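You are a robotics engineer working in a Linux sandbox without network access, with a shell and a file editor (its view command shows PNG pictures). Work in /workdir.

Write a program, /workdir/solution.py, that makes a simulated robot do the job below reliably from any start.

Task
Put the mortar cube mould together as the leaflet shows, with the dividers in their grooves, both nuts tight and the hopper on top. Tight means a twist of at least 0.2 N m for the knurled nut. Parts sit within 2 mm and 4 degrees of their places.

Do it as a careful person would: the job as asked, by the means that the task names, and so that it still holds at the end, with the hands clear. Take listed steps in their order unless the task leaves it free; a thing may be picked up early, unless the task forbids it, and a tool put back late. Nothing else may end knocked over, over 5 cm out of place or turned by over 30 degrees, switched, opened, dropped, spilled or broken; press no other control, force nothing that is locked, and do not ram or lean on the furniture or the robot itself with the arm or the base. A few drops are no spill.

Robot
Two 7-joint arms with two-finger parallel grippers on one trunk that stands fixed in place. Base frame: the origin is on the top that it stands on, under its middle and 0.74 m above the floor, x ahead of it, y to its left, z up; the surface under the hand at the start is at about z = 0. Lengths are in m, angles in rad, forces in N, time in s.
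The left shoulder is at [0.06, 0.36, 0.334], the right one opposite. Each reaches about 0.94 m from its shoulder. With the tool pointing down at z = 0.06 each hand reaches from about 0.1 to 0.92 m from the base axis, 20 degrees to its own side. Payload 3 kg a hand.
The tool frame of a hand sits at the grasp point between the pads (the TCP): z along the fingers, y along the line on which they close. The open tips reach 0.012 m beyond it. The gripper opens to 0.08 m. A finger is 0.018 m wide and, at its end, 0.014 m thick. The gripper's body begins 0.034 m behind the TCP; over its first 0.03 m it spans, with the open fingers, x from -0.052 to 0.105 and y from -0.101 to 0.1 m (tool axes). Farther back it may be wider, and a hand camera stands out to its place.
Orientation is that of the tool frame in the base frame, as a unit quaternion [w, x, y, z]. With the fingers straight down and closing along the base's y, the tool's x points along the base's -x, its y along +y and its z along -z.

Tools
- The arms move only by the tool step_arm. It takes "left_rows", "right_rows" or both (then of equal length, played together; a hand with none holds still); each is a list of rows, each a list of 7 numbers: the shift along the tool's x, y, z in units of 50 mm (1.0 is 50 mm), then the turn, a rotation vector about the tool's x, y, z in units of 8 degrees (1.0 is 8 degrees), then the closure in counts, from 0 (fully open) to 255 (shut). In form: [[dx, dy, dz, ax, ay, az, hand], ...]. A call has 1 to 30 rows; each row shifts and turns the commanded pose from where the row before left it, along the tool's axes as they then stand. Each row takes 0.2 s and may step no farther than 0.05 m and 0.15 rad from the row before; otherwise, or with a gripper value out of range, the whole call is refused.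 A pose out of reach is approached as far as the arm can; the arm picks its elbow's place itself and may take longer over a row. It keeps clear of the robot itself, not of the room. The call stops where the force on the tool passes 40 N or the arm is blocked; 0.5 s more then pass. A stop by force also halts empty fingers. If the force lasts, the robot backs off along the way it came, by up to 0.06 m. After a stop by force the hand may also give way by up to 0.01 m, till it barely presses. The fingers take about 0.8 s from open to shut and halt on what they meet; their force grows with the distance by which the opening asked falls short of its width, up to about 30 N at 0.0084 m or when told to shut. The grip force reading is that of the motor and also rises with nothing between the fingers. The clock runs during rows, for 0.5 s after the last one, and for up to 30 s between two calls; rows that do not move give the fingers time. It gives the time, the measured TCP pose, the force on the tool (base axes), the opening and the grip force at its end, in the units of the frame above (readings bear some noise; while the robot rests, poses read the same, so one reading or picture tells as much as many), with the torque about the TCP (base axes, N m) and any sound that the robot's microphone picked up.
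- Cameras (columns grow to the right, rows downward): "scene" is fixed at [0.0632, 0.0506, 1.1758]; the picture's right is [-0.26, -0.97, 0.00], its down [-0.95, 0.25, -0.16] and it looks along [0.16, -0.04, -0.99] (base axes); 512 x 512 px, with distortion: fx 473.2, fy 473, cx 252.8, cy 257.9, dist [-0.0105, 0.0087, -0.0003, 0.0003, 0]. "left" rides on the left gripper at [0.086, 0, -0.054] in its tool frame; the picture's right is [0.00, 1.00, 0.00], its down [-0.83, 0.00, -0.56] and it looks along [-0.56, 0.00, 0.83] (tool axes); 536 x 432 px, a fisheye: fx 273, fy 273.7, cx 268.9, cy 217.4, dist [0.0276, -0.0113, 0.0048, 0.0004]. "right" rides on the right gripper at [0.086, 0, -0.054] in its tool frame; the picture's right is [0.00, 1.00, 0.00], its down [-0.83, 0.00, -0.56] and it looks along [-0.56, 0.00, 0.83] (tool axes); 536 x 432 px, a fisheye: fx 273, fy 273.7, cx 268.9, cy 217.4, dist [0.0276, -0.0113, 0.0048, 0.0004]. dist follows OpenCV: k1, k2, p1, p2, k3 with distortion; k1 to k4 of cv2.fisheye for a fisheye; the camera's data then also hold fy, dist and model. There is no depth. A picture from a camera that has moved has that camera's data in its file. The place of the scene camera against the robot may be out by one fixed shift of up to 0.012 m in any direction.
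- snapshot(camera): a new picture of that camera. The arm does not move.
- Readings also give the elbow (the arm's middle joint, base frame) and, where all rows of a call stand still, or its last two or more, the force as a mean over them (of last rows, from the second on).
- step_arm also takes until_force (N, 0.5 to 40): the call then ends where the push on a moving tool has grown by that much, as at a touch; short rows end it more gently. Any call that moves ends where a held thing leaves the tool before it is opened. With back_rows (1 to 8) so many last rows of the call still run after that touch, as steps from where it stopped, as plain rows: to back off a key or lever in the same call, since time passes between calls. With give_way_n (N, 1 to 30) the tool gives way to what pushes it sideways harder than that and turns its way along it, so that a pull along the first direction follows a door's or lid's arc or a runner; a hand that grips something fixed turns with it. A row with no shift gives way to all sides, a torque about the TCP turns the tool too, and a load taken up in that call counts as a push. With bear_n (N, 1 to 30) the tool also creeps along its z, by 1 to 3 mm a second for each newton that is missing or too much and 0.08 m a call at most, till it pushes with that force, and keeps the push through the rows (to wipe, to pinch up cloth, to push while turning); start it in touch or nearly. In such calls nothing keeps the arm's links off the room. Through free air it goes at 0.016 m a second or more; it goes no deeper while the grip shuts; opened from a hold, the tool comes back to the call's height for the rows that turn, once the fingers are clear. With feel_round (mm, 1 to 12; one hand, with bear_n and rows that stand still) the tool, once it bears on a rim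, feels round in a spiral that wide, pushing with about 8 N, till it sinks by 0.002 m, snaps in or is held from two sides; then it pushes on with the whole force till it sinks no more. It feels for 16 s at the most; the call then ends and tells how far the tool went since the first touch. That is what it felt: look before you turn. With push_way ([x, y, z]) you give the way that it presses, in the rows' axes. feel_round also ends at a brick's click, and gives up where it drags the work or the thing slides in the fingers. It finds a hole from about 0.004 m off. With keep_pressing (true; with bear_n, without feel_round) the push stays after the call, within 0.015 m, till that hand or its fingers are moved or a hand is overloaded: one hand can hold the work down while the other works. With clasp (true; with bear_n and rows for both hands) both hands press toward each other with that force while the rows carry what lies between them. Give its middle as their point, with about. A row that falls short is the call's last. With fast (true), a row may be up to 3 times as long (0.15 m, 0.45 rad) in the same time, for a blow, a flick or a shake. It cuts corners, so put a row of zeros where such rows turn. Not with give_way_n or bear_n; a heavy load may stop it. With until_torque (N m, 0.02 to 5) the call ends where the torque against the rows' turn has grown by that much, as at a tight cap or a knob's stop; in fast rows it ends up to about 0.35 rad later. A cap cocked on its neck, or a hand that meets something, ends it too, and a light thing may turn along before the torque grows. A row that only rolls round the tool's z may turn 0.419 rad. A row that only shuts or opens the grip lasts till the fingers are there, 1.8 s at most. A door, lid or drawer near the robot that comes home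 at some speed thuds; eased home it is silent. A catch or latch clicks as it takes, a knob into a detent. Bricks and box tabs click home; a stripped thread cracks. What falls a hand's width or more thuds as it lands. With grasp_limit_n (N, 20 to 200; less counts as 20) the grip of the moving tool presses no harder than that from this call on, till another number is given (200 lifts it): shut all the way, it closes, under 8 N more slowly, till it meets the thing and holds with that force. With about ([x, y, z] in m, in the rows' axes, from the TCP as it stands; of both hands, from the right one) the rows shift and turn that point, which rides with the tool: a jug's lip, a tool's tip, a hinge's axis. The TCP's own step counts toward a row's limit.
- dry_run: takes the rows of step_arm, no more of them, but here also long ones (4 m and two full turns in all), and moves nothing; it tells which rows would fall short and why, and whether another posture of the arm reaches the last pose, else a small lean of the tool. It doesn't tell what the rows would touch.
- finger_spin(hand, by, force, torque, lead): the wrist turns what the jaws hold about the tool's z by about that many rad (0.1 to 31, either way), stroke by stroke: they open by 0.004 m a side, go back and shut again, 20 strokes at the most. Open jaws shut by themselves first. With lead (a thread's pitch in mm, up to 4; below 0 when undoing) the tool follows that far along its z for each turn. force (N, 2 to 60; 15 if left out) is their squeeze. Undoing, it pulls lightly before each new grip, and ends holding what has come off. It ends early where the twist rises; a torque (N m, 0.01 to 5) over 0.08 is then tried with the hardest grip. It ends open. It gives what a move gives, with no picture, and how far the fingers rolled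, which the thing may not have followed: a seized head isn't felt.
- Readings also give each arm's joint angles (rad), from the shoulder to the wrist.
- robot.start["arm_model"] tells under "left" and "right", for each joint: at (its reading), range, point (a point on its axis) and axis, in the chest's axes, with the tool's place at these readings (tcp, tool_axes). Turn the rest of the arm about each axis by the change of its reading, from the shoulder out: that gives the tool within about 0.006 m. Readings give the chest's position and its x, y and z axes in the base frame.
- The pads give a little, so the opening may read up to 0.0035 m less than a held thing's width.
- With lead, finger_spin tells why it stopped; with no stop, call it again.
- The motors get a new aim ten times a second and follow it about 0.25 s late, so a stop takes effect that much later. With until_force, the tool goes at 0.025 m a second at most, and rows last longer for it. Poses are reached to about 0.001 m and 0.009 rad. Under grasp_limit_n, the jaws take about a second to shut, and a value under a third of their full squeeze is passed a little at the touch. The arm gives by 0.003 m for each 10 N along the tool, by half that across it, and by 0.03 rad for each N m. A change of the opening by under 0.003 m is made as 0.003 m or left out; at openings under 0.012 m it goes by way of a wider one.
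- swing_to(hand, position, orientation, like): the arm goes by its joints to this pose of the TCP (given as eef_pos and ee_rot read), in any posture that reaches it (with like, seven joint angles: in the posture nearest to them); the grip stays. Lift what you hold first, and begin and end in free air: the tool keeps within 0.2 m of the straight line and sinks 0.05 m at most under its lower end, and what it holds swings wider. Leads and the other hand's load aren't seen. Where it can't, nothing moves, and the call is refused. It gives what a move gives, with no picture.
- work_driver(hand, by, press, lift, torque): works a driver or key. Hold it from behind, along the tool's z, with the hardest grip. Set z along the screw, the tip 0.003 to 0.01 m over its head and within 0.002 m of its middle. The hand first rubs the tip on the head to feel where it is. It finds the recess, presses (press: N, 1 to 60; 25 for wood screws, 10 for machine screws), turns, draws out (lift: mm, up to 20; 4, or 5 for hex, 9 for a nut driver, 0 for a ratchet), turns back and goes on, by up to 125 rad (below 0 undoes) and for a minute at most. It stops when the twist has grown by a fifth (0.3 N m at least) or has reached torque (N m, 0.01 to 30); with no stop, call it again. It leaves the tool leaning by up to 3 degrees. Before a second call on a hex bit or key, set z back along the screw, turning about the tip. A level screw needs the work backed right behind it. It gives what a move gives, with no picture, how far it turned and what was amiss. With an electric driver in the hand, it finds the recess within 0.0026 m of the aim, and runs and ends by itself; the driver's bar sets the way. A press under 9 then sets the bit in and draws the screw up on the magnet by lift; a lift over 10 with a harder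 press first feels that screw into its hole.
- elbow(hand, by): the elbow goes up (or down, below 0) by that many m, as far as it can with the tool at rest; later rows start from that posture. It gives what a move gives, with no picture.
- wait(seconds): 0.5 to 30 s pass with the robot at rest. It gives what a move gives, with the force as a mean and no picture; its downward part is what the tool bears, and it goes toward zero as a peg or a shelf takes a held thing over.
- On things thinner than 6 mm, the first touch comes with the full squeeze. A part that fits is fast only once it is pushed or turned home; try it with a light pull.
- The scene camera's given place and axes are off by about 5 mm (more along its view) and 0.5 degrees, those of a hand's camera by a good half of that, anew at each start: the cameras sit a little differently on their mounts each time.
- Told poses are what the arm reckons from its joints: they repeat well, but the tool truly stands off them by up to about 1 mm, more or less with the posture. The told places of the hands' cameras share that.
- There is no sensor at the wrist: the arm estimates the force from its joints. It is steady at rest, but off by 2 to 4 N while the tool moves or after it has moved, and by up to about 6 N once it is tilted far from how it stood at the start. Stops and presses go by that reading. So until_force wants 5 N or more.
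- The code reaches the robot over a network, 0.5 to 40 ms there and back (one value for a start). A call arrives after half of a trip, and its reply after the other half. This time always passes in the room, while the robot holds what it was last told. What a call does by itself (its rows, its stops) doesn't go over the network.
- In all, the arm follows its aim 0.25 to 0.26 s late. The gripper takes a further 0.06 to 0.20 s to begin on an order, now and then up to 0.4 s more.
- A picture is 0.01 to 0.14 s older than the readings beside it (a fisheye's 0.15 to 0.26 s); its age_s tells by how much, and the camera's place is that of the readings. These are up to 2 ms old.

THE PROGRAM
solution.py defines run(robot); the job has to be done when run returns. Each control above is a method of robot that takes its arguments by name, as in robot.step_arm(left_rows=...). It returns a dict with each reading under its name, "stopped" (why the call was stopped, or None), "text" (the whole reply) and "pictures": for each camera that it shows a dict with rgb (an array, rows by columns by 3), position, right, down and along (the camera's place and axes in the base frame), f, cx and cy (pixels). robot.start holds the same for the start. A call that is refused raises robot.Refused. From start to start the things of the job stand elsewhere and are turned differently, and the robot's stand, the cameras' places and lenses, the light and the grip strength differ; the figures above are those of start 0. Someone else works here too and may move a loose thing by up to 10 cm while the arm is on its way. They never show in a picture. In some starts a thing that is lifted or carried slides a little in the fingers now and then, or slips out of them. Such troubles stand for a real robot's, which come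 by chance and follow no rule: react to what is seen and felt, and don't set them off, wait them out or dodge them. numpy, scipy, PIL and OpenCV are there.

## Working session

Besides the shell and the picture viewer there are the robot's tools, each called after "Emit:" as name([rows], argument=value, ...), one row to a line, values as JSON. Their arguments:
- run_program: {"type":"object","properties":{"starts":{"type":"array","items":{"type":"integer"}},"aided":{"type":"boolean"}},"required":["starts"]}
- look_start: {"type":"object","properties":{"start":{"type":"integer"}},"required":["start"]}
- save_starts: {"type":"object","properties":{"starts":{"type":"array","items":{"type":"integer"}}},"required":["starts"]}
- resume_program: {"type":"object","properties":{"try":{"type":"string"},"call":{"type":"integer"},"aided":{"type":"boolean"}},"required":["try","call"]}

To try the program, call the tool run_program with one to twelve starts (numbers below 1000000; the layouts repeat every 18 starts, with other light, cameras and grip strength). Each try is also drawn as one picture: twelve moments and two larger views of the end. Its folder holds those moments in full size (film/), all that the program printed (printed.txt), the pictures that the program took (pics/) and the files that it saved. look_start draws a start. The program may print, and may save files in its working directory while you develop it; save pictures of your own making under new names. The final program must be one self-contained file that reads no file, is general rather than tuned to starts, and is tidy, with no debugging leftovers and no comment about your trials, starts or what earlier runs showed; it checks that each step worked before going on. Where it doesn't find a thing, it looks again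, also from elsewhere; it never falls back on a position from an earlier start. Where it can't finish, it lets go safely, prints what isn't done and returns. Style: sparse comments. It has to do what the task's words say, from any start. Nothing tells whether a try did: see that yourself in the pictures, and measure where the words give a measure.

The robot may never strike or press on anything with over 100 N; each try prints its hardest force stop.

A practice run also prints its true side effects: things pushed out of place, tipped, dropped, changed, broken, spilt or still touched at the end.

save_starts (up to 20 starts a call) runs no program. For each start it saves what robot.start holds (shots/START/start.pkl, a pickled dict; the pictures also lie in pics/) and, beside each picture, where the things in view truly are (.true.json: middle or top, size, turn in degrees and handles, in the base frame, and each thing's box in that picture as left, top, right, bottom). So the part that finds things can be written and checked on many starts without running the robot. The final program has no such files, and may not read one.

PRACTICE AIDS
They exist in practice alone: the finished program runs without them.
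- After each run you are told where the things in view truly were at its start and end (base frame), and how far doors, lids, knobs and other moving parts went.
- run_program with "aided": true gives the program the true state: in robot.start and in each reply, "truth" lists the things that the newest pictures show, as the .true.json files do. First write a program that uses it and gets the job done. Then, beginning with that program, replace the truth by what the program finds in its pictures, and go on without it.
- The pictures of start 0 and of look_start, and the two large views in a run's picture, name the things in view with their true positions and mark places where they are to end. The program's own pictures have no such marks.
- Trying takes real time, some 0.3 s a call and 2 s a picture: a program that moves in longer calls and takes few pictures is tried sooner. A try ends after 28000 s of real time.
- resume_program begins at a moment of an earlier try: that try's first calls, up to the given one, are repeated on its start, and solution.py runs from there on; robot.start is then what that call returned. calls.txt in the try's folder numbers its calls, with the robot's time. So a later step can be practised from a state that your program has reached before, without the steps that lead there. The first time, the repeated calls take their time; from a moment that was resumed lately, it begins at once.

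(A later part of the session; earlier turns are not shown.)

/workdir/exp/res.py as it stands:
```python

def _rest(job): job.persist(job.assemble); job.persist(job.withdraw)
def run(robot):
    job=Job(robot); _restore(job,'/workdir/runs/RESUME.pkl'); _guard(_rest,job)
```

```bash
cd /workdir && ls && ls runs | tail -30 && wc -l src/*.py && cat mk.sh res.sh && ls exp
```

```text
__pycache__
exp
mk.sh
pics
res.sh
runs
shots
solution.py
src
start0
tmp
032_start56
032_start94
033_start55
034_start55
035_start55
036_start55
037_start108
037_start109
037_start110
037_start111
037_start112
037_start114
037_start119
037_start120
037_start121
037_start122
037_start124
037_start125
038_start123456
038_start130
038_start131
038_start132
038_start133
038_start134
038_start135
038_start136
038_start141
038_start148
038_start500003
038_start654321
   194 src/a_geom.py
   183 src/b_shapes.py
   244 src/c_view.py
   258 src/c_viewfind.py
   156 src/c_viewhunt.py
   153 src/d_arm.py
   357 src/e_robot.py
   392 src/f_plan.py
   560 src/g_job.py
  2497 total
#!/bin/sh
cd /workdir; cat src/*.py exp/rec.py exp/rec2.py "$@" > solution.py; python -m pyflakes solution.py 2>/dev/null | head; python -m py_compile solution.py
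#!/bin/sh
# res.sh 010_start21/c505 [extra.py]
cd /workdir; sed "s#RESUME#$1#" exp/res.py > tmp/res_.py; shift; ./mk.sh tmp/res_.py "$@"
dev.py
dims.py
e1.py
e10.py
e2.py
e3.py
e4.py
e5.py
e6.py
e7.py
e8.py
e9.py
lib0.py
mos.py
n1.py
n10.py
n11.py
n2.py
n3.py
n4.py
n6.py
n7.py
n8.py
n9.py
rec.py
rec2.py
res.py
shapes_dev.py
t_anchor.py
t_anchor2.py
t_cal.py
t_e4.py
t_feel.py
t_find.py
t_hunt.py
t_job.py
t_kin.py
t_mast.py
t_plan.py
t_survey.py
zoom.py
```

```bash
cd /workdir && cat src/g_job.py
```

```text
# ---------------------------------------------------------------- the job

STATIONS = [[(0.28, 0.60, 34), (0.42, 0.42, 10), (0.45, 0.10, 10), (0.26, 0.12, 34)],
            [(0.22, 0.64, 20), (0.40, 0.58, 20), (0.38, 0.27, 25), (0.36, 0.02, 25), (0.22, 0.10, 20)]]
IN_VIEW = np.array([2 * MM, 2 * MM, 1 * MM, 0.25 * DEG, 0.25 * DEG, 0.7 * DEG])
IN_SEAT = np.array([2 * MM, 2 * MM, 1 * MM, 1 * DEG, 1 * DEG, 1 * DEG])
CAMERA_PLACE, CAMERA_WAY = np.array([0.086, 0, -0.054]), np.array([-0.56, 0, 0.83])
PROBES = ((0, 0), (0, 0), (1.2, 0), (-1.2, 0), (0, 0.8), (0, -0.8), (2.4, 0), (-2.4, 0))
IN_PLAY = np.array([0.3 * MM, 0.3 * MM, 0, 0, 0, 0.15 * DEG])


class Job:
    def __init__(self, robot):
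        readings = dict(robot.start)
        self.arms = [Arm(robot, readings, hand) for hand in HANDS]
        self.arms[0].other, self.arms[1].other = self.arms[::-1]
        self.things = []
        self.floor = 0.27
        self.busy, self.goal = self.arms[0], np.eye(4)

    def all(self, kind):
        return [t for t in self.things if t.kind == kind]

    @property
    def base(self):
        return self.all("base")[0]

    def room(self, arm, without=None, parked=True):
        return Room(arm, [t for t in self.things if t is not without], self.floor, PARK if parked else None)

    def park(self, arm):
        if np.abs(arm.q - PARK).max() > 0.12:
            arm.travel(PARK, self.room(arm, parked=False))

    def go(self, arm, q):
        self.park(arm.other)
        arm.travel(q, self.room(arm, parked=False))

    def bring(self, arm, tool):
        """Takes the hand to a pose in free air, if it can get there."""
        room = self.room(arm)
        q = room.posture([tool], arm.load, arm.q)[1]
        if q is None or room.hand_gap(tool[None], arm.opening)[0] < 0.01:
            return False
        try:
            self.go(arm, q)
        except Blocked:
            return False
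        return True

    # ------------------------------------------------------------ looking round

    def survey(self):
        for arm in self.arms:
            arm.move(raised(arm.aim, max(0.0, 0.36 - arm.aim[2, 3])))
        self.things, views = [], {arm: [] for arm in self.arms}
        for stations in STATIONS:
            if not (self.all("base") and self.all("leaflet")) or len(self.wanting()) > 2:
                self.count(self.overview(stations, views))
        if not (self.all("base") and self.all("leaflet")):
            raise Trouble("the base and the leaflet were not both found")
        self.floor = 0.0
        for arm in self.arms[::-1]:
            views[arm] += self.spin_views(arm)
        for trim in (rough_trim, fine_trim):
            for arm in self.arms:
                trim(views[arm], self.things)
            self.things = []
            self.count(sum(views.values(), []))
        for stations in STATIONS[::-1]:
            if self.wanting():
                self.count(self.overview(stations, views))
        if self.wanting():
            raise Trouble("not found: " + ", ".join(self.wanting()))
        self.sort_walls(sum(views.values(), []))

    def overview(self, stations, views):
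        """Adds pictures from high over the bench to each arm's views, and returns the new ones."""
        fresh = []
        for arm in self.arms:
            side = np.sign(arm.chain.shoulder[1])
            for x, y, pitch in stations:
                if self.bring(arm, flat(x, side * y, 0.34) @ DOWN @ pitched(pitch * DEG)):
                    fresh.append(arm.look())
                    views[arm].append(fresh[-1])
            if not views[arm]:
                raise Trouble(f"the {arm.hand} arm cannot look over the bench")
            arm.bench[:] = bench_colour(views[arm][:len(stations)])
        return fresh

    def wanting(self):
        return [kind for kind, number in KIT.items() if len(self.all(kind)) < number]

    def count(self, views):
        for kind in self.wanting():
            self.things += spot(kind, views, BENCH, self.things, KIT[kind] - len(self.all(kind)))

    def spin_views(self, arm):
        """Pictures from beside the base with only the last joint turned, which show how the camera is mounted."""
        base, room = self.base.pose, self.room(arm)
        out = base[:3, 1] * np.sign(base[:2, 1] @ (arm.chain.shoulder[:2] / 3 - base[:2, 3]))
        for centre in (base[:3, 3] + 0.13 * out, base[:3, 3] + 0.08 * out, base[:3, 3], (0.3, 0, 0)):
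            q = room.posture([flat(*centre[:2], 0.19) @ DOWN], near=arm.q)[1]
            if q is None:
                continue
            postures = np.c_[np.tile(q[:6], (13, 1)), np.linspace(-3.1, 1.55, 13)]
            if min(room.arm_gap(postures).min(), room.hand_gap(arm.chain.tools(postures), OPEN).min()) > 0.01:
                views = []
                for q in postures[::4] if arm.q[6] < -0.8 else postures[::-4]:
                    self.go(arm, q)
                    views.append(arm.look())
                return views
        return []

    def sort_walls(self, views):
        walls = self.all("wall")
        grooves = [tell_wall(steepest(views, wall, 3), wall) for wall in walls]
        middle = np.argmax([g.min() / max(g.max(), 1) for g in grooves])
        for k, wall in enumerate(walls):
            wall.kind = "middle wall" if k == middle else "side wall"
            wall.shape = SHAPES[wall.kind]
            wall.pose = wall.pose if grooves[k][0] > grooves[k][1] else wall.pose @ HALF_TURN
            lay_on(steepest(views, wall, 3), wall, self.things, 10 * MM, 1 * DEG)

    def make_room(self, origin):
        """Slides the base a little if it stands so near the robot that the hands could not work on it."""
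        for _ in range(4):
            plan = None if workable(self) else shove_plan(self, self.base, origin)
            if plan is None:
                return
            self.shove(plan)

    def find_label(self):
        """Turns the base's frame so that the label is on its -y face."""
        faces = sorted((self.base.pose, self.base.pose @ HALF_TURN), key=lambda T: -T[:2, 1] @ T[:2, 3])
        arms = sorted(self.arms, key=lambda arm: np.linalg.norm(arm.chain.shoulder[:2] - self.base.xy))
        for face, (pitch, y), turn, arm in itertools.product(faces, ((-20, -0.09), (0, -0.07)), (90, 120, 60), arms):
            if self.bring(arm, face @ flat(0, y, 0.12, turn * DEG) @ DOWN @ pitched(pitch * DEG)):
                view = arm.look()
                self.confirm(view, self.base)
                face = self.base.pose if face[:2, 0] @ self.base.pose[:2, 0] > 0 else self.base.pose @ HALF_TURN
                contrast = label_contrast(view, face, [t for t in self.things if t is not self.base])
                if contrast is not None:
                    self.base.pose = face if contrast > 1.45 else face @ HALF_TURN
                    return

    # ------------------------------------------------------------ finding again

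    def glances(self, point, distance=0.27):
        """Pictures of a point, first from above and then from all round, by whichever hand gets there."""
        eyes = []
        while True:
            options = []
            for arm, yaw, pitch in itertools.product(self.arms, ROUND, (34, 10, -8)):
                tool = flat(0, 0, 0, yaw * DEG) @ DOWN @ pitched(pitch * DEG)
                eye = point - distance * tool[:3, :3] @ CAMERA_WAY
                tool[:3, 3] = eye - tool[:3, :3] @ CAMERA_PLACE
                stale = sum(np.exp(-np.linalg.norm(eye - old) / 0.1) for old in eyes)
                options.append((8 * stale + (34 - pitch) / 40 + 3 * bool(arm.held) + (arm is not self.busy)
                                + abs(wrap(yaw_of(tool) - yaw_of(arm.pose))) / 3
                                + 8 * max(0, np.linalg.norm(tool[:2, 3] - arm.chain.shoulder[:2]) - 0.65), arm, tool))
            options.sort(key=lambda option: option[0])
            arm = next((arm for cost, arm, tool in options if cost < 12 and self.bring(arm, tool)), None)
            if arm is None:
                return
            view = arm.look()
            eyes.append(view.eye)
            yield view

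    def hunt(self, thing):
        """Finds a thing that was moved or has fallen: round its last place, then ever farther off."""
        spots = [np.array((x, y)) for x in (0.16, 0.44) for y in np.arange(-0.56, 0.6, 0.28)]
        for centre in [thing.xy.copy()] + sorted(spots, key=lambda xy: np.linalg.norm(xy - thing.xy)):
            views = list(itertools.islice(self.glances(np.r_[centre, 0.02]), 5))
            if len(views) < 2:
                continue
            for other in self.things:
                if other.kind != "leaflet" and not other.hand and other.seat is None:
                    share, length = support(views, other, self.things)
                    other.lost |= share < 0.3 and length > 300 and np.linalg.norm(other.xy - centre) < 0.15
            for other in self.things:
                if other.lost:
                    self.find_again(views, other, centre)
            if not thing.lost:
                return
        raise Lost(f"the {thing.kind} was not found again")

    def find_again(self, views, thing, centre):
        riders = [t for t in self.things if t.seat is not None and thing is self.base]
        known = [t for t in self.things if not t.lost and t not in riders]
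        pose, share = Hunt(views, self.mould() if riders else thing, known, centre).best()
        if share < 0.5:
            return
        if thing.kind in FLAT_KINDS:
            pose = levelled(min((pose, pose @ HALF_TURN), key=lambda T: apart(T, thing.pose)[1]), 0)
        if apart(pose, thing.pose)[0] < 2.5 * MM:
            thing.need *= 0.7
        thing.pose, thing.lost = pose, False
        if thing is self.base:
            self.move_mould(pose)
        elif thing.kind in PARTS:
            thing.seat = self.seat_of(thing)
            thing.astray = thing.seat is None

    def seat_of(self, thing):
        """The seat in which a part is found to sit, if any; a nut may stand proud of it."""
        there = inv(self.base.pose) @ thing.pose
        for place, twin in itertools.product([s for kind, seats in STEPS for s in seats if kind == thing.kind],
                                             PARTS[thing.kind].twins):
            distance, angle = apart(there, place @ twin)
            proud = there[2, 3] - place[2, 3]
            if thing.kind != "nut" and distance < 2.2 * MM and angle < 7 * DEG:
                return place @ twin
            if thing.kind == "nut" and apart(there, raised(place, proud))[0] < 2.5 * MM and abs(proud) < 0.008:
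                return raised(place, max(proud, 0))
        return None

    def recover(self, trouble):
        for arm in self.arms:
            arm.back_out()
        if not isinstance(trouble, (Slid, Missing)):
            self.busy.mishaps.append(self.goal)
        for thing in self.things:
            if thing.lost:
                self.hunt(thing)

    # ------------------------------------------------------------ taking

    def confirm(self, view, thing):
        """Makes sure that a thing still lies where it did, as far as the view shows it, and refines its place."""
        trials = [Thing(thing.kind, thing.pose) for _ in range(2)]
        others = [t for t in self.things if t is not thing]
        if support([view], thing, others)[1] < 60:
            return
        fit([view], [(trials[0], ON_BENCH * (1, 1, 1, 1, 1, thing.kind != "nut"))], others)
        lay_on([view], trials[1], others, 4 * MM, 3 * DEG)
        poses = [trial.pose for trial in trials]
        for trial in trials:
            fit([view], [(trial, IN_VIEW / 2)], others, widths=(1.5,))
        shares = [support([view], trial, others)[0] for trial in trials]
        if max(shares) < thing.need:
            raise Missing(thing)
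        thing.pose = poses[np.argmax(shares)]

    def feel(self, view, plan):
        thing = plan.thing
        if feel(view, thing, self.things) < 0.3:
            thing.astray = True
            raise Slid(f"the {thing.kind} has shifted in the fingers")
        change = six(thing.pose @ plan.grasp.held)
        if np.linalg.norm(change[:3]) > 4 * MM or abs(change[4]) > 3 * DEG:
            raise Slid(f"the {thing.kind} has slid in the fingers")

    def start(self, arm, reach):
        self.busy, self.goal = arm, reach.tool
        self.go(arm, reach.q)
        arm.way_out = [shifted(reach.tool, step) for step in reach.way]

    def take(self, plan):
        arm, thing, grasp, pick = plan.arm, plan.thing, plan.grasp, plan.pick
        self.busy, self.goal = arm, max(pick, plan.put, key=lambda reach: reach.cost).tool
        if not Route(self.room(arm, thing), (pick.q, plan.put.q), grasp.width, (thing.kind, inv(grasp.held))).find():
            raise Trouble(f"no free way for the {thing.kind}")
        self.start(arm, pick)
        arm.grip(pick.opening)
        for steps in (pick.way[-2::-1], [(0, 0, 0)]):
            self.confirm(arm.look(), thing)
            arm.approach(*[shifted(thing.pose @ grasp.pose, step) for step in steps])
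        self.confirm(arm.look(), thing)
        miss = six(inv(arm.pose) @ thing.pose @ grasp.pose)
        arm.grip(0)
        if not max(grasp.width - 3.5 * MM, 1.5 * MM) < arm.opening < grasp.width + 3 * MM:
            arm.grip(pick.opening)
            arm.mishaps.append(pick.tool)
            raise Missing(thing, "was missed by the fingers")
        arm.hold(thing, nudge(miss * (1, 0, 1, 0, 1, 0)) @ inv(grasp.held))
        thing.astray = False
        feel(arm.look(), thing, self.things)
        arm.move(*[shifted(arm.aim, step) for step in pick.way])
        arm.way_out = []

    def set_down(self, plan):
        arm, thing = plan.arm, plan.thing
        self.start(arm, plan.put)
        for height, step in ((0.02, 0.01), (-0.004, 0.002)):
            feel(arm.look(), thing, self.things)
            touched = arm.move(raised(plan.place @ inv(thing.pose), height), step=step, until_force=9)
            if touched:
                break
        place = shifted(plan.place, (arm.pose @ thing.pose - plan.place)[:3, 3])
        self.let_go(plan, landed(thing.kind, place))
        thing.astray = True
        self.confirm(arm.look(), thing)

    def shove(self, plan):
        arm, thing, reach = plan.arm, plan.thing, plan.pick
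        tool = inv(thing.pose) @ reach.tool
        self.start(arm, reach)
        self.confirm(arm.look(), thing)
        before = thing.pose
        arm.grip(reach.opening)
        arm.approach(*arm.way_out[-2::-1], before @ tool)
        end = shifted(arm.aim, reach.shift)
        arm.move(end, step=0.004)
        arm.move(shifted(arm.aim, -min(0.004 + apart(end, arm.pose)[0], 0.015) * unit(reach.shift)), step=0.004)
        arm.aim = arm.pose
        arm.back_out()
        arm.grip(OPEN / 2)
        thing.pose, thing.lost = plan.place, True
        self.hunt(thing)
        if apart(before, thing.pose)[0] < 0.004:
            raise Trouble(f"the {thing.kind} does not slide")

    def let_go(self, plan, pose):
        plan.arm.release(pose)
        plan.arm.grip(plan.put.opening)
        plan.arm.back_out()

    # ------------------------------------------------------------ putting in

    def mould(self):
        shape = Shape()
        for thing in self.things:
            if thing is self.base or thing.seat is not None:
                shape.join(thing.shape, inv(self.base.pose) @ thing.pose)
        return Thing("base", self.base.pose, shape)

    def move_mould(self, pose):
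        self.base.pose = pose
        for thing in self.things:
            if thing.seat is not None:
                thing.pose = pose @ thing.seat

    def sight(self, view, kind, place):
        """Where a view shows a seat to be."""
        mould = self.mould()
        loose = [t for t in self.things if t is not self.base and t.seat is None]
        fit([view], [(mould, IN_VIEW)], loose, widths=(4, 2.5, 1.5, 1))
        if support([view], mould, loose)[0] < 0.8 * self.base.need:
            raise Missing(self.base)
        self.move_mould(levelled(mould.pose, 0))
        if kind != "divider":
            return mould.pose @ place
        shift = mould.pose @ inv(self.base.pose)
        copies = {t: Thing(t.kind, shift @ t.pose) for t in self.things if t is self.base or t.seat is not None}
        ends = []
        for wall, copy in copies.items():
            if "wall" in wall.kind and wall.seat[1, 3] * place[1, 3] >= 0:
                copy.pose = mould.pose @ wall.seat
                fit([view], [(copy, IN_PLAY)], loose + list(copies.values()), widths=(1.5, 1))
                end = (place[0, 3], place[1, 3] + np.sign(wall.seat[1, 3] - place[1, 3]) * 23 * MM, place[2, 3])
                ends.append(apply(inv(place) @ inv(mould.pose) @ copy.pose @ inv(wall.seat), end))
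        (x0, y0, _), (x1, y1, _) = ends
        return mould.pose @ place @ flat((x0 + x1) / 2, (y0 + y1) / 2, 0, np.arctan((y1 - y0) / (x1 - x0)))

    def line_up(self, plan):
        """The tool pose that would seat the held thing."""
        view = plan.arm.look()
        self.feel(view, plan)
        return self.sight(view, plan.thing.kind, plan.seat) @ inv(plan.thing.pose)

    def put_in(self, plan):
        arm, thing, mouth = plan.arm, plan.thing, PARTS[plan.thing.kind].mouth
        proud = NUT_PROUD * (thing.kind == "nut")
        self.start(arm, plan.put)
        for height in (0.01, 0.003):
            arm.approach(raised(self.line_up(plan), mouth + height))
        for x, y in PROBES:
            sighted = self.line_up(plan)
            home = shifted(sighted, levelled(sighted, 0)[:3, :2] @ (x * MM, y * MM))
            arm.move(raised(home, mouth - 0.004), step=0.002, until_force=7)
            if arm.pose[2, 3] - home[2, 3] < mouth - 0.002:
                arm.move(*[raised(home, proud + z * MM) for z in (3, 1.7, 0.4, -0.9, -2.2)], step=0.005, until_force=12)
            elif thing.kind == "nut":
                arm.feel_round()
            if arm.pose[2, 3] - home[2, 3] < min(proud + 3.5 * MM, (proud + mouth) / 2):
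                break
            arm.move(raised(home, mouth + 0.003))
        else:
            thing.astray = True
            raise Trouble(f"the {thing.kind} does not go in")
        if thing.kind == "hopper":
            self.centre(arm, sighted)
        thing.seat = raised(plan.seat, proud)
        self.let_go(plan, self.base.pose @ thing.seat)
        self.check_seat(arm.look(), thing)

    def centre(self, arm, home):
        """Sets the hopper down anew if the hand has strayed along the mould, where nothing guides it."""
        lengthwise = self.base.pose[:3, 0]
        for _ in range(3):
            off = lengthwise @ (home - arm.pose)[:3, 3]
            if abs(off) < 0.7 * MM:
                return
            end = shifted(arm.aim, 0.8 * off * lengthwise)
            arm.move(raised(arm.aim, 0.005), raised(end, 0.005))
            arm.move(end, step=0.0013, until_force=12)

    def check_seat(self, view, thing):
        self.sight(view, None, thing.seat)
        seen = Thing(thing.kind, thing.pose)
        others = [t for t in self.things if t is not thing]
        fit([view], [(seen, IN_SEAT)], others, widths=(4, 2.5, 1.5, 1))
        distance, angle = apart(thing.pose, seen.pose)
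        if distance > 2 * MM or angle > 3 * DEG or support([view], seen, others)[0] < thing.need:
            raise Missing(thing, "does not seem to sit right")

    # ------------------------------------------------------------ tightening

    def level(self, view, nut):
        """Finds how high a nut stands on its stud."""
        self.sight(view, None, nut.seat)
        search([view], nut, self.things, grid(None, None, (4 * MM, 0.2 * MM), None, None, None), 16)
        fit([view], [(nut, np.array([0, 0, MM, 0, 0, 0]))], self.things, widths=(1.5, 1))
        nut.seat = inv(self.base.pose) @ nut.pose
        return nut.seat[2, 3]

    def tighten(self, nut):
        options = []
        for arm, grasp in itertools.product(self.arms, PARTS["nut"].grasps):
            if grasp.cost < min([o[0] for o in options], default=np.inf):
                room = self.room(arm, nut)
                reach = Reach(room, "nut", raised(nut.pose, 0.001)).put(grasp, 0.045)
                if np.isfinite(reach.cost):
                    sweep = Sweep(room, reach.tool, arm.chain.follow(reach.q, reach.tool)[0][0])
                    far = np.abs(reach.q - arm.q).max()
                    cost = grasp.cost + reach.cost + 8 / (sweep.stroke + 0.01) - 2 + far / 4
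                    options.append((cost, arm, grasp, reach))
        cost, arm, grasp, reach = min(options, key=lambda o: o[0], default=(np.inf,) * 4)
        if cost > 40:
            raise Trouble("no way to turn the nut")
        self.start(arm, reach)
        arm.grip(ROUND_NUT)
        self.level(arm.look(), nut)
        arm.approach(self.round_nut(nut, grasp))
        twists = []
        for _ in range(12):
            left = self.level(arm.look(), nut) - NUT_SEAT
            sweep = Sweep(self.room(arm, nut), frame(self.round_nut(nut, grasp)[:3, 3], arm.aim[:3, :3]), arm.q)
            if sweep.stroke < 0.6:
                raise Trouble("no room to turn the nut")
            twists.append(self.stroke(arm, nut, sweep.middle, 0.6, 4) if left < 1.5 * MM else 0)
            if twists[-1] > TIGHT + TWIST_DOUBT or sum(twist > TIGHT for twist in twists) >= 4:
                self.stroke(arm, nut, sweep.middle, min(sweep.stroke, 1.2))
                nut.tight = True
                return arm.back_out()
            by = np.clip(left / PITCH + 0.2, 0.3, 2.4) * 2 * np.pi
            strokes = int(np.ceil(by / sweep.stroke))
            for _ in range(strokes):
                self.stroke(arm, nut, sweep.middle, by / strokes)
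        raise Trouble("the nut does not get tight")

    @staticmethod
    def round_nut(nut, grasp):
        """The tool pose for turning a nut, with the fingertips well above the clamp bar."""
        return raised(nut.pose, max(MM, 3.5 * MM + NUT_SEAT - nut.seat[2, 3])) @ grasp.pose

    def stroke(self, arm, nut, middle, by, steps=1):
        """Grips the nut, turns it on and lets go; returns the most twist that it bore after one of the steps."""
        tool, now = spun(middle, by / 2), wrap(yaw_of(arm.aim) - yaw_of(middle))
        arm.way_out = [raised(tool, 0.045)]
        arm.approach(*[spun(middle, angle) for angle in np.linspace(now, by / 2, 3)], tool)
        arm.grip(0)
        if abs(arm.opening - PARTS["nut"].grasps[0].width) > 3 * MM:
            arm.grip(ROUND_NUT)
            raise Missing(nut, "is not on its stud")
        tool, twists = frame((*arm.pose[:2, 3], tool[2, 3]), tool[:3, :3]), []
        for angles in np.linspace(0, by, 2 * steps + 1)[1:].reshape(-1, 2):
            stopped = arm.move(*[spun(raised(tool, -a * PITCH / 5), -a) for a in angles], until_torque=0.9)
            twists.append(arm.torque[2])
            if stopped:
                break
        arm.grip(ROUND_NUT)
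        return max(twists) - arm.torque[2]

    # ------------------------------------------------------------ the leaflet's steps

    def vacant(self, seats):
        taken = [t.seat[:3, 3] for t in self.things if t.seat is not None]
        return [s for s in seats if all(np.linalg.norm(s[:3, 3] - p) > 0.009 for p in taken)]

    def advance(self):
        """Does the next piece of work, if there is any left, and returns its plan."""
        for nut in self.all("nut"):
            if nut.seat is not None and not nut.tight:
                self.tighten(nut)
        for kind, seats in STEPS:
            if self.vacant(seats):
                planner = Planner(self, kind, self.vacant(seats))
                plan = planner.best()
                if plan is None:
                    planner.loose[0].lost = not planner.loose[0].hand
                    raise Trouble(f"no way to move the {kind}")
                if plan.pick and plan.put:
                    self.take(plan)
                (self.shove if plan.put is None else self.set_down if plan.seat is None else self.put_in)(plan)
                return plan
        return None

    def assemble(self):
        detours = 0
        for plan in iter(self.advance, None):
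            detours = detours + 1 if plan.seat is None else 0
            if detours > 6:
                raise Trouble(f"the {plan.thing.kind} cannot be brought to its place")

    def persist(self, work, tries=12):
        """Takes up the work again after each setback, as long as that gets the mould any farther."""
        trouble, setbacks = None, []
        while True:
            try:
                if trouble:
                    self.recover(trouble)
                return work()
            except Trouble as error:
                trouble = error
                setbacks.append(sum(t.seat is not None for t in self.things))
                if isinstance(trouble, Lost) or setbacks.count(setbacks[-1]) >= tries:
                    raise

    def withdraw(self):
        """Puts down what is held and takes both hands clear."""
        for arm in self.arms:
            arm.back_out()
            if arm.held:
                plan = Planner(self, arm.held.kind, []).onward(arm.held, False)
                if plan:
                    self.set_down(plan)
                else:
                    arm.way_out = [arm.aim]
                    arm.move(raised(arm.aim, -arm.aim[2, 3]), until_force=8)
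                    arm.release(arm.pose @ arm.held.pose)
                    arm.grip(arm.opening + 0.012)
                    arm.back_out()
        for arm in self.arms:
            self.park(arm)

    def undone(self):
        left = [f"{kind} to fit" for kind, seats in STEPS for _ in self.vacant(seats)]
        left += ["nut to tighten"] * (2 - sum(nut.tight for nut in self.all("nut")))
        return ", ".join(f"{left.count(item)} x {item}" for item in dict.fromkeys(left))


def run(robot):
    job = Job(robot)
    try:
        job.persist(job.survey, 2)
        for work in (functools.partial(job.make_room, job.base.pose), job.find_label, job.assemble):
            job.persist(work)
        print("The mould is put together.")
    except Trouble as trouble:
        print(f"Stopped: {trouble}. Not done: {job.undone()}.")
    finally:
        job.things = [t for t in job.things if not t.lost or t.kind in FLAT_KINDS]
        try:
            job.persist(job.withdraw, 3)
        except Trouble as trouble:
            print(f"The hands could not be taken all the way back: {trouble}.")
```

```bash
cd /workdir && cat src/e_robot.py | sed -n 1,220p; cat exp/rec.py exp/rec2.py exp/res.py
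```

```text
# ---------------------------------------------------------------- moving an arm

PARK = np.array([-0.6, -0.6, 0, 1.9, 0, 1.84, -0.6])
READY = np.array([0.4, -0.3, 0, 2.3, 0, 1.15, -0.8])
JOINT_WEIGHTS = np.array([1, 1.5, 1, 1.2, 0.6, 0.6, 0.3])
SELF_MARGIN, SWING_MARGIN = 0.023, 0.018
OPEN = 0.08
ROW_UNITS = np.array([0.05] * 3 + [8 * DEG] * 3)


class Trouble(Exception):
    """A step did not work out."""


class Blocked(Trouble):
    """An arm cannot go where it was to go."""


class Lost(Trouble):
    """A thing was looked for everywhere in vain."""


class Slid(Trouble):
    """A held thing no longer lies in the fingers as it was planned."""


class Missing(Trouble):
    """A thing is not where it was."""

    def __init__(self, thing, why="is not where it was"):
        super().__init__(f"the {thing.kind} {why}")
        thing.lost = True


class Room:
    """What one arm has to keep clear of."""

    def __init__(self, arm, things, floor=0.0, other_q=None):
        self.arm, self.floor = arm, floor
        other = arm.other
        self.other = other.chain.balls(other.q if other_q is None else other_q)
        self.tall, self.all = Obstacles(), Obstacles()
        leaflet = next((t for t in things if t.kind == "leaflet"), None)
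        used = np.array([t.xy for t in things if not t.hand] + [arm.pose[:2, 3]])
        borders = [(side * np.pi / 2, max(0.76, (side * used[:, 1]).max() + 0.2)) for side in (1, -1)]
        if leaflet:
            borders.append((yaw_of(leaflet.pose), leaflet.xy @ leaflet.pose[:2, 0] + 0.2))
        else:
            borders += [(a, max(0.68, (used @ (np.cos(a), np.sin(a))).max() + 0.15)) for a in (0.27, -0.27)]
        for group in (self.tall, self.all):
            group.add(MAST, np.eye(4), 0.004)
            for yaw, distance in borders:
                group.add(ROOM_WALL, flat(0, 0, 0, yaw) @ frame((distance, 0, 0)), 0.0)
            if leaflet:
                group.add(LEAFLET_SHEET, leaflet.pose @ pitched(-SHEET_LEAN), 0.007)
                group.add(LEAFLET_STAND, leaflet.pose, 0.007)
        for one in (arm, other):
            self.all.add(PEDESTAL, flat(*one.chain.shoulder[:2]), 0.003)
        for thing in things:
            if thing.kind != "leaflet" and not thing.hand:
                self.all.add(thing.shape.bounds(), thing.pose, 0.0015)
                if apply(thing.pose, thing.shape.points)[:, 2].max() > 0.1:
                    self.tall.add(thing.shape.extent(), thing.pose, 0.01)

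    def hand_gap(self, tools, opening):
        boxes = hand_boxes(opening)
        low = lowest(boxes, tools) - self.floor
        return np.minimum(self.all.to_boxes(boxes, tools), low + 0.03 * (low > 0))

    def load_gap(self, tools, load):
        kind, grip = load
        return self.all.to_boxes(SHAPES[kind].bounds(), tools @ grip)

    def arm_gap(self, q, load=None):
        chain = self.arm.chain
        balls, tools = chain.balls(q), chain.tools(q)
        trunk = np.concatenate([balls[:, LINK <= 3], np.repeat(self.other, len(balls), 0)], 1)
        links = balls[:, (LINK >= 3) & (LINK <= 6)]
        height = (links[..., 2] - links[..., 3]).min(1) - self.floor
        gaps = [self.tall.to_balls(links), height - 0.02,
                ball_gaps(balls[:, (LINK >= 2) & (LINK <= 6)], self.other) - SELF_MARGIN,
                ball_gaps(links[:, -6:], balls[:, LINK <= 2]) - SELF_MARGIN,
                boxes_to_balls(HAND, tools, trunk) - SELF_MARGIN]
        if height.min() < 0.11:
            gaps[0][height < 0.11] = self.all.to_balls(links[height < 0.11]) - 0.004
        if load:
            gaps.append(boxes_to_balls(SHAPES[load[0]].bounds(), tools @ load[1], trunk))
        return np.min(gaps, 0)

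    def swing_gap(self, q, opening, load):
        """The least gap of postures on the way: the hand points downward and stays over all that could be moved."""
        tools = self.arm.chain.tools(q)
        gaps = [self.arm_gap(q, load), self.hand_gap(tools, opening), 0.1 * (-0.2 - tools[:, 2, 2]),
                tools[:, 2, 3] - 0.08, 0.5 * self.arm.chain.slack(q).min(1)]
        if load:
            gaps += [self.load_gap(tools, load), lowest(SHAPES[load[0]].bounds(), tools @ load[1]) - 0.05]
        return np.min(gaps, 0)

    def strain(self, q, load=None):
        """How awkward postures are; infinite where they are not allowed."""
        slack, gap = self.arm.chain.slack(q), self.arm_gap(q, load)
        cost = (8 * (np.maximum(0.3 - slack, 0) ** 2).sum(1) + 0.12 * q[:, 2] ** 2 + 0.25 * q[:, 4] ** 2
                + 3 * np.maximum(1.0 - q[:, 3], 0) ** 2 + 60 * np.maximum(0.018 - gap, 0))
        return np.where((slack.min(1) > 0.03) & (gap > 0), cost, np.inf)

    def posture(self, path, load=None, near=None):
        """The best posture at the last of the tool poses from which straight moves pass all: (cost, posture)."""
        chain = self.arm.chain
        q = chain.postures(path[0])
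        if not len(q):
            return np.inf, None
        cost = self.strain(q, load)
        order = np.argsort(cost)[:np.isfinite(cost).sum()]
        order = np.r_[order[:12:2], order[12::max(1, len(order) // 14)]]
        q, cost = q[order], cost[order]
        for A, B in zip(path, path[1:]):
            d, a = apart(A, B)
            n = int(max(d / 0.035, a / 0.15)) + 1
            for k in range(n):
                if len(q):
                    q, ok = chain.follow(q, between(A, B, (k + 1) / n))
                    cost = np.where(ok, np.maximum(cost, self.strain(q, load)), np.inf)
                    q, cost = q[np.isfinite(cost)], cost[np.isfinite(cost)]
        if not len(q):
            return np.inf, None
        total = cost + (0 if near is None else 0.1 * np.abs(q - near).max(1))
        return cost[np.argmin(total)], q[np.argmin(total)]


class Route:
    """A way by the joints between two postures, grown as two trees; the room left tapers off toward the ends."""

    def __init__(self, room, ends, opening, load):
        self.room, self.chain, self.opening, self.load = room, room.arm.chain, opening, load
        self.ends = np.array(ends)
        self.spots = self.chain.tools(self.ends)[:, :3, 3]
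        self.leeway = np.minimum(room.swing_gap(self.ends, opening, load), 0.004) - 0.003

    def farthest(self, a, b):
        q = np.linspace(a, b, int(np.abs(b - a).max() / 0.04) + 2)
        away = (np.linalg.norm(self.chain.tools(q)[:, None, :3, 3] - self.spots, axis=2)
                + 0.03 * np.abs(q[:, None] - self.ends).max(2))
        need = np.minimum(SWING_MARGIN, (self.leeway + 0.1 * away).min(1))
        for k in range(0, len(q), 20):
            tight = np.flatnonzero(self.room.swing_gap(q[k:k + 20], self.opening, self.load) < need[k:k + 20])
            if len(tight):
                return q[max(k + tight[0] - 2, 0)]
        return b

    def joins(self, a, b):
        return self.farthest(a, b) is b

    def climb(self, q):
        way, T = [q], self.chain.tools(q)[0]
        for z in np.arange(T[2, 3] + 0.06, 0.33, 0.06):
            higher, ok = self.chain.follow(way[-1], frame((*T[:2, 3], z), T[:3, :3]))
            if not (ok[0] and self.joins(way[-1], higher[0])):
                break
            way.append(higher[0])
        return way

    def grow(self, tree, target):
        """A tree is a list of ways from its root; returns the way that now leads nearest to the target."""
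        way = tree[np.argmin(np.linalg.norm((np.array([w[-1] for w in tree]) - target) * JOINT_WEIGHTS, axis=1))]
        end = self.farthest(way[-1], target)
        if end is not target and np.abs(end - way[-1]).max() < 0.05:
            return way
        tree += [way + [(way[-1] + end) / 2], way + [end]]
        return tree[-1]

    def shortened(self, way):
        short, i = [way[0]], 0
        while i < len(way) - 1:
            i = next(j for j in range(len(way) - 1, i, -1) if j == i + 1 or self.joins(way[i], way[j]))
            short.append(way[i])
        return short

    def find(self, seed=0):
        a, b = self.ends
        if self.joins(a, b):
            return [b]
        climbs = self.climb(a), self.climb(b)
        trees = [[way[:k + 1] for k in range(len(way))] for way in climbs]
        random = np.random.default_rng(seed)
        for k in range(900):
            ends = climbs[0][-1], climbs[1][-1]
            centre = (ends[k % 2], a + random.random() * (b - a), (*READY[:6], (a[6] + b[6]) / 2))[k % 3]
            target = np.clip(centre + random.normal(size=7) * random.random() * 0.8, self.chain.low, self.chain.high)
            first = self.grow(trees[k % 2], target if k else ends[1])
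            second = self.grow(trees[1 - k % 2], first[-1])
            if second[-1] is first[-1]:
                way = self.shortened((first + second[-2::-1])[::-1 if k % 2 else 1])
                halves = [q for u, v in zip(way, way[1:]) for q in np.linspace(u, v, 4)[:-1]] + [b]
                better = self.shortened(halves[::-1])[::-1]
                return (better if len(better) <= len(way) else way)[1:]
        return None


class Arm:
    """One arm with its gripper and camera."""

    def __init__(self, robot, readings, hand):
        self.robot, self.readings, self.hand = robot, readings, hand
        self.chain = Chain(robot.start["arm_model"][hand], np.array(robot.start["chest position"]))
        self.other = None
        self.trim, self.bench = np.eye(4), np.full(3, 110.0)
        self.aim = self.pose
        self.closure = self.counts(self.opening)
        self.held = None
        self.way_out, self.mishaps = [], []

    @property
    def pose(self):
        w, x, y, z = self.readings[self.hand + "_ee_rot"]
        return frame(self.readings[self.hand + "_eef_pos"], Rotation.from_quat([x, y, z, w]).as_matrix())

    @property
    def q(self):


# dev recorder: saves every snapshot with readings, logs every call
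import pickle as _pk, time as _tm, traceback as _tb
np.set_printoptions(suppress=True, linewidth=200, precision=2)
_call = Arm.call
_count = [0]; _calls = [0]
def _log(*a): print(*a,file=open('log.txt','a'))
def _v(x,d=1): return '['+' '.join(f'{v:.{d}f}' for v in x)+']'
def _six(T): return _v(T[:3,3]*1e3)+_v(rotvec(T)/DEG)
def _logged(self, name, **kw):
    _calls[0]+=1
    try:
        r = _call(self, name, **kw)
    except Trouble as e:
        _log(f'!! REFUSED {name} {e}',_v(kw.get('like',[]),2)); raise
    if name == 'snapshot':
        c = kw['camera']; p = dict(r['pictures'][c]); p['cam'] = c; p['truth'] = r.get('truth')
        p['read'] = {k: v for k, v in self.readings.items() if k not in ('pictures', 'truth', 'text', 'arm_model', 'scene', 'left', 'right')}
        _pk.dump(p, open(f's{_count[0]:03d}.pkl', 'wb')); line = f'snap s{_count[0]:03d} {c}'; _count[0] += 1
    elif 't' in r:
        h = self.hand
        opts = ' '.join(f'{k}={v:.3g}' if isinstance(v,float) else f'{k}={v}' for k, v in kw.items() if not k.endswith('_rows') and k not in ('position', 'orientation', 'like', 'hand'))
        line = f"c{_calls[0]} {r['t']:.0f}s {name} {h[0]} n={len(kw.get(h + '_rows', []))} {opts} p={_v(np.array(r[h + '_eef_pos']) * 1e3)} F={_v(r[h + '_wrist_force'])} Tz={r[h+'_torque'][2]} w={r[h + '_gripper_width']}"
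        if 'like' in kw: line += f" J={_v(r[h + '_joint angles'], 2)} dq={np.abs(np.array(kw['like']) - r[h + '_joint angles']).max():.2f}"
        extra = [l for l in r['text'].split('\n') if not l.startswith(('stops so far','t:', 'left_', 'right_', 'chest', 'left joints', 'right joints'))]
        if extra: line += ' | ' + ' / '.join(extra).replace("the force on the tool changed by as much as was asked; the commanded pose now lies on the row's line, as far along as the tool got","touch")
    else:
        line = f"{name} {r['text']}"
    _log(line)
    return r
Arm.call = _logged

def _wrap(cls,name,after):
    f=getattr(cls,name)
    def g(self,*a,**k):
        t0=_tm.process_time()
        try: r=f(self,*a,**k)
        except Trouble as e:
            after(self,repr(e),_tm.process_time()-t0,*a); raise
        after(self,r,_tm.process_time()-t0,*a); return r
    setattr(cls,name,g)
_job=[None]; _grasp=[np.eye(4)]
def _state(job): return ({a.hand:(a.trim.copy(),a.bench.copy()) for a in job.arms},[(t.kind,t.pose,t.hand and t.hand.hand,t.seat,t.astray,t.tight) for t in job.things])
def _restore(job,f):
    tr,ts=_pk.load(open(f,'rb')); job.things=[]; job.floor=0.0
    for a in job.arms: a.trim[:],a.bench[:]=tr[a.hand]
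    for k,p,h,s,*more in ts:
        t=Thing(k,p); t.seat=s; job.things.append(t)
        if more: t.astray,t.tight=more
        if h: t.hand=job.arms[HANDS.index(h)]; t.hand.held=t; t.hand.closure=255
def _save(): _pk.dump(_state(_job[0]),open(f'c{_calls[0]}.pkl','wb'))
_init=Job.__init__
def _i(self,robot): _init(self,robot); _job[0]=self
Job.__init__=_i
_look=Arm.look
def _lk(self):
    _pk.dump(_state(_job[0]),open(f'w{_count[0]:03d}.pkl','wb')); return _look(self)
Arm.look=_lk
def _sv(job,r,dt):
    _pk.dump(_state(job),open('survey.pkl','wb'))
    for a in job.arms: _log('# trim',a.hand,_six(a.trim))
    _log('# things',len(job.things),f'cpu {dt:.0f}')
_wrap(Job,'survey',_sv)
def _pl(pl,p,dt):
    _save()
    if p and not p.put: return _log(f'## c{_calls[0]} plan shove',pl.kind,p.arm.hand,_six(p.pick.tool),_v(p.pick.shift*1e3),_six(p.place),f'cpu {dt:.0f}')
    if p: _grasp[0]=g=p.grasp.held
    _log(f'## c{_calls[0]} plan',pl.kind,p and f"{p.arm.hand} {p.cost:.1f} from {_v(p.thing.xy*1e3,0)} grasp {_v(g[:2,3]*1e3,0)} pitch {np.arcsin(g[2,0])/DEG:.0f} skew {p.grasp.skew} "+('seat '+_v(p.seat[:2,3]*1e3,0) if p.seat is not None else 'to '+_six(p.place)),f'cpu {dt:.0f}')
_wrap(Planner,'best',_pl)
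_wrap(Job,'confirm',lambda job,r,dt,v,t:_log('# confirm',t.kind,r or '',_six(t.pose),_v(support([v],t,job.things),2)))
_feel=feel
def feel(v,t,o):
    r=_feel(v,t,o); _log('# feel',t.kind,_six(t.pose@_grasp[0]),f'{r:.2f}'); return r
_sup=support; _last=[None]
def support(v,t,o=()):
    r=_sup(v,t,o); _last[0]=r,t.pose; return r
_wrap(Job,'sight',lambda job,r,dt,v,k,p:_log('# sight',_v(_last[0][0],2),_six(_last[0][1]),r if isinstance(r,str) else 'seat off '+_six(inv(_last[0][1]@p)@r)))
_wrap(Job,'line_up',lambda job,r,dt,p:_log('# part in seat frame',r if isinstance(r,str) else _six(inv(r@p.thing.pose)@p.arm.pose@p.thing.pose)))
_wrap(Job,'check_seat',lambda job,r,dt,v,t:_log('## seated',t.kind,r or '',_six(inv(t.pose)@_last[0][1]),_v(_last[0][0],2)))
_wrap(Job,'level',lambda job,r,dt,v,t:_log('# level',r if isinstance(r,str) else f'{r*1e3:.1f}',_v(support([v],t,job.things),2)))
_wrap(Job,'tighten',lambda job,r,dt,t:(_save(),_log(f'## c{_calls[0]} tighten',r,f'cpu {dt:.0f}')))
_recover=Job.recover
def _rc(job,e):
    _save(); _log(f'## c{_calls[0]} TROUBLE',repr(e)); return _recover(job,e)
Job.recover=_rc
_run=run
def _guard(f,*a):
    try: f(*a)
    except Exception as e:
        _log('!! '+_tb.format_exc()); print('FAILED',repr(e))
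    _save(); _log(f'## c{_calls[0]} end')
def run(robot): _guard(_run,robot)
_wrap(Job,'stroke',lambda job,r,dt,a,n,t,by,*_:_log('# stroke %.1f twist'%by,r if isinstance(r,str) else '%.2f'%r))
_lc=label_contrast
def label_contrast(*a):
    r=_lc(*a); _log('# label contrast',r); return r
_wrap(Job,'find_label',lambda job,r,dt:_log('## label',r,'base yaw %.0f'%(yaw_of(job.base.pose)/DEG)))
_wrap(Hunt,'best',lambda h,r,dt:_log('## hunt',h.kind,f's{_count[0]-len(h.views)}+{len(h.views)}',_six(r[0]),'up',_v(r[0][2,:3],2),'%.2f'%r[1],f'cpu {dt:.0f}'))
_wrap(Job,'shove',lambda job,r,dt,p:_log('## shoved',r,p.thing.kind,_six(p.place),_six(p.thing.pose)))
_wrap(Job,'centre',lambda job,r,dt,a,h:_log('## centred',r,'%.1f'%(job.base.pose[:3,0]@(h-a.pose)[:3,3]/MM)))

def _rest(job): job.persist(job.assemble); job.persist(job.withdraw)
def run(robot):
    job=Job(robot); _restore(job,'/workdir/runs/RESUME.pkl'); _guard(_rest,job)
```

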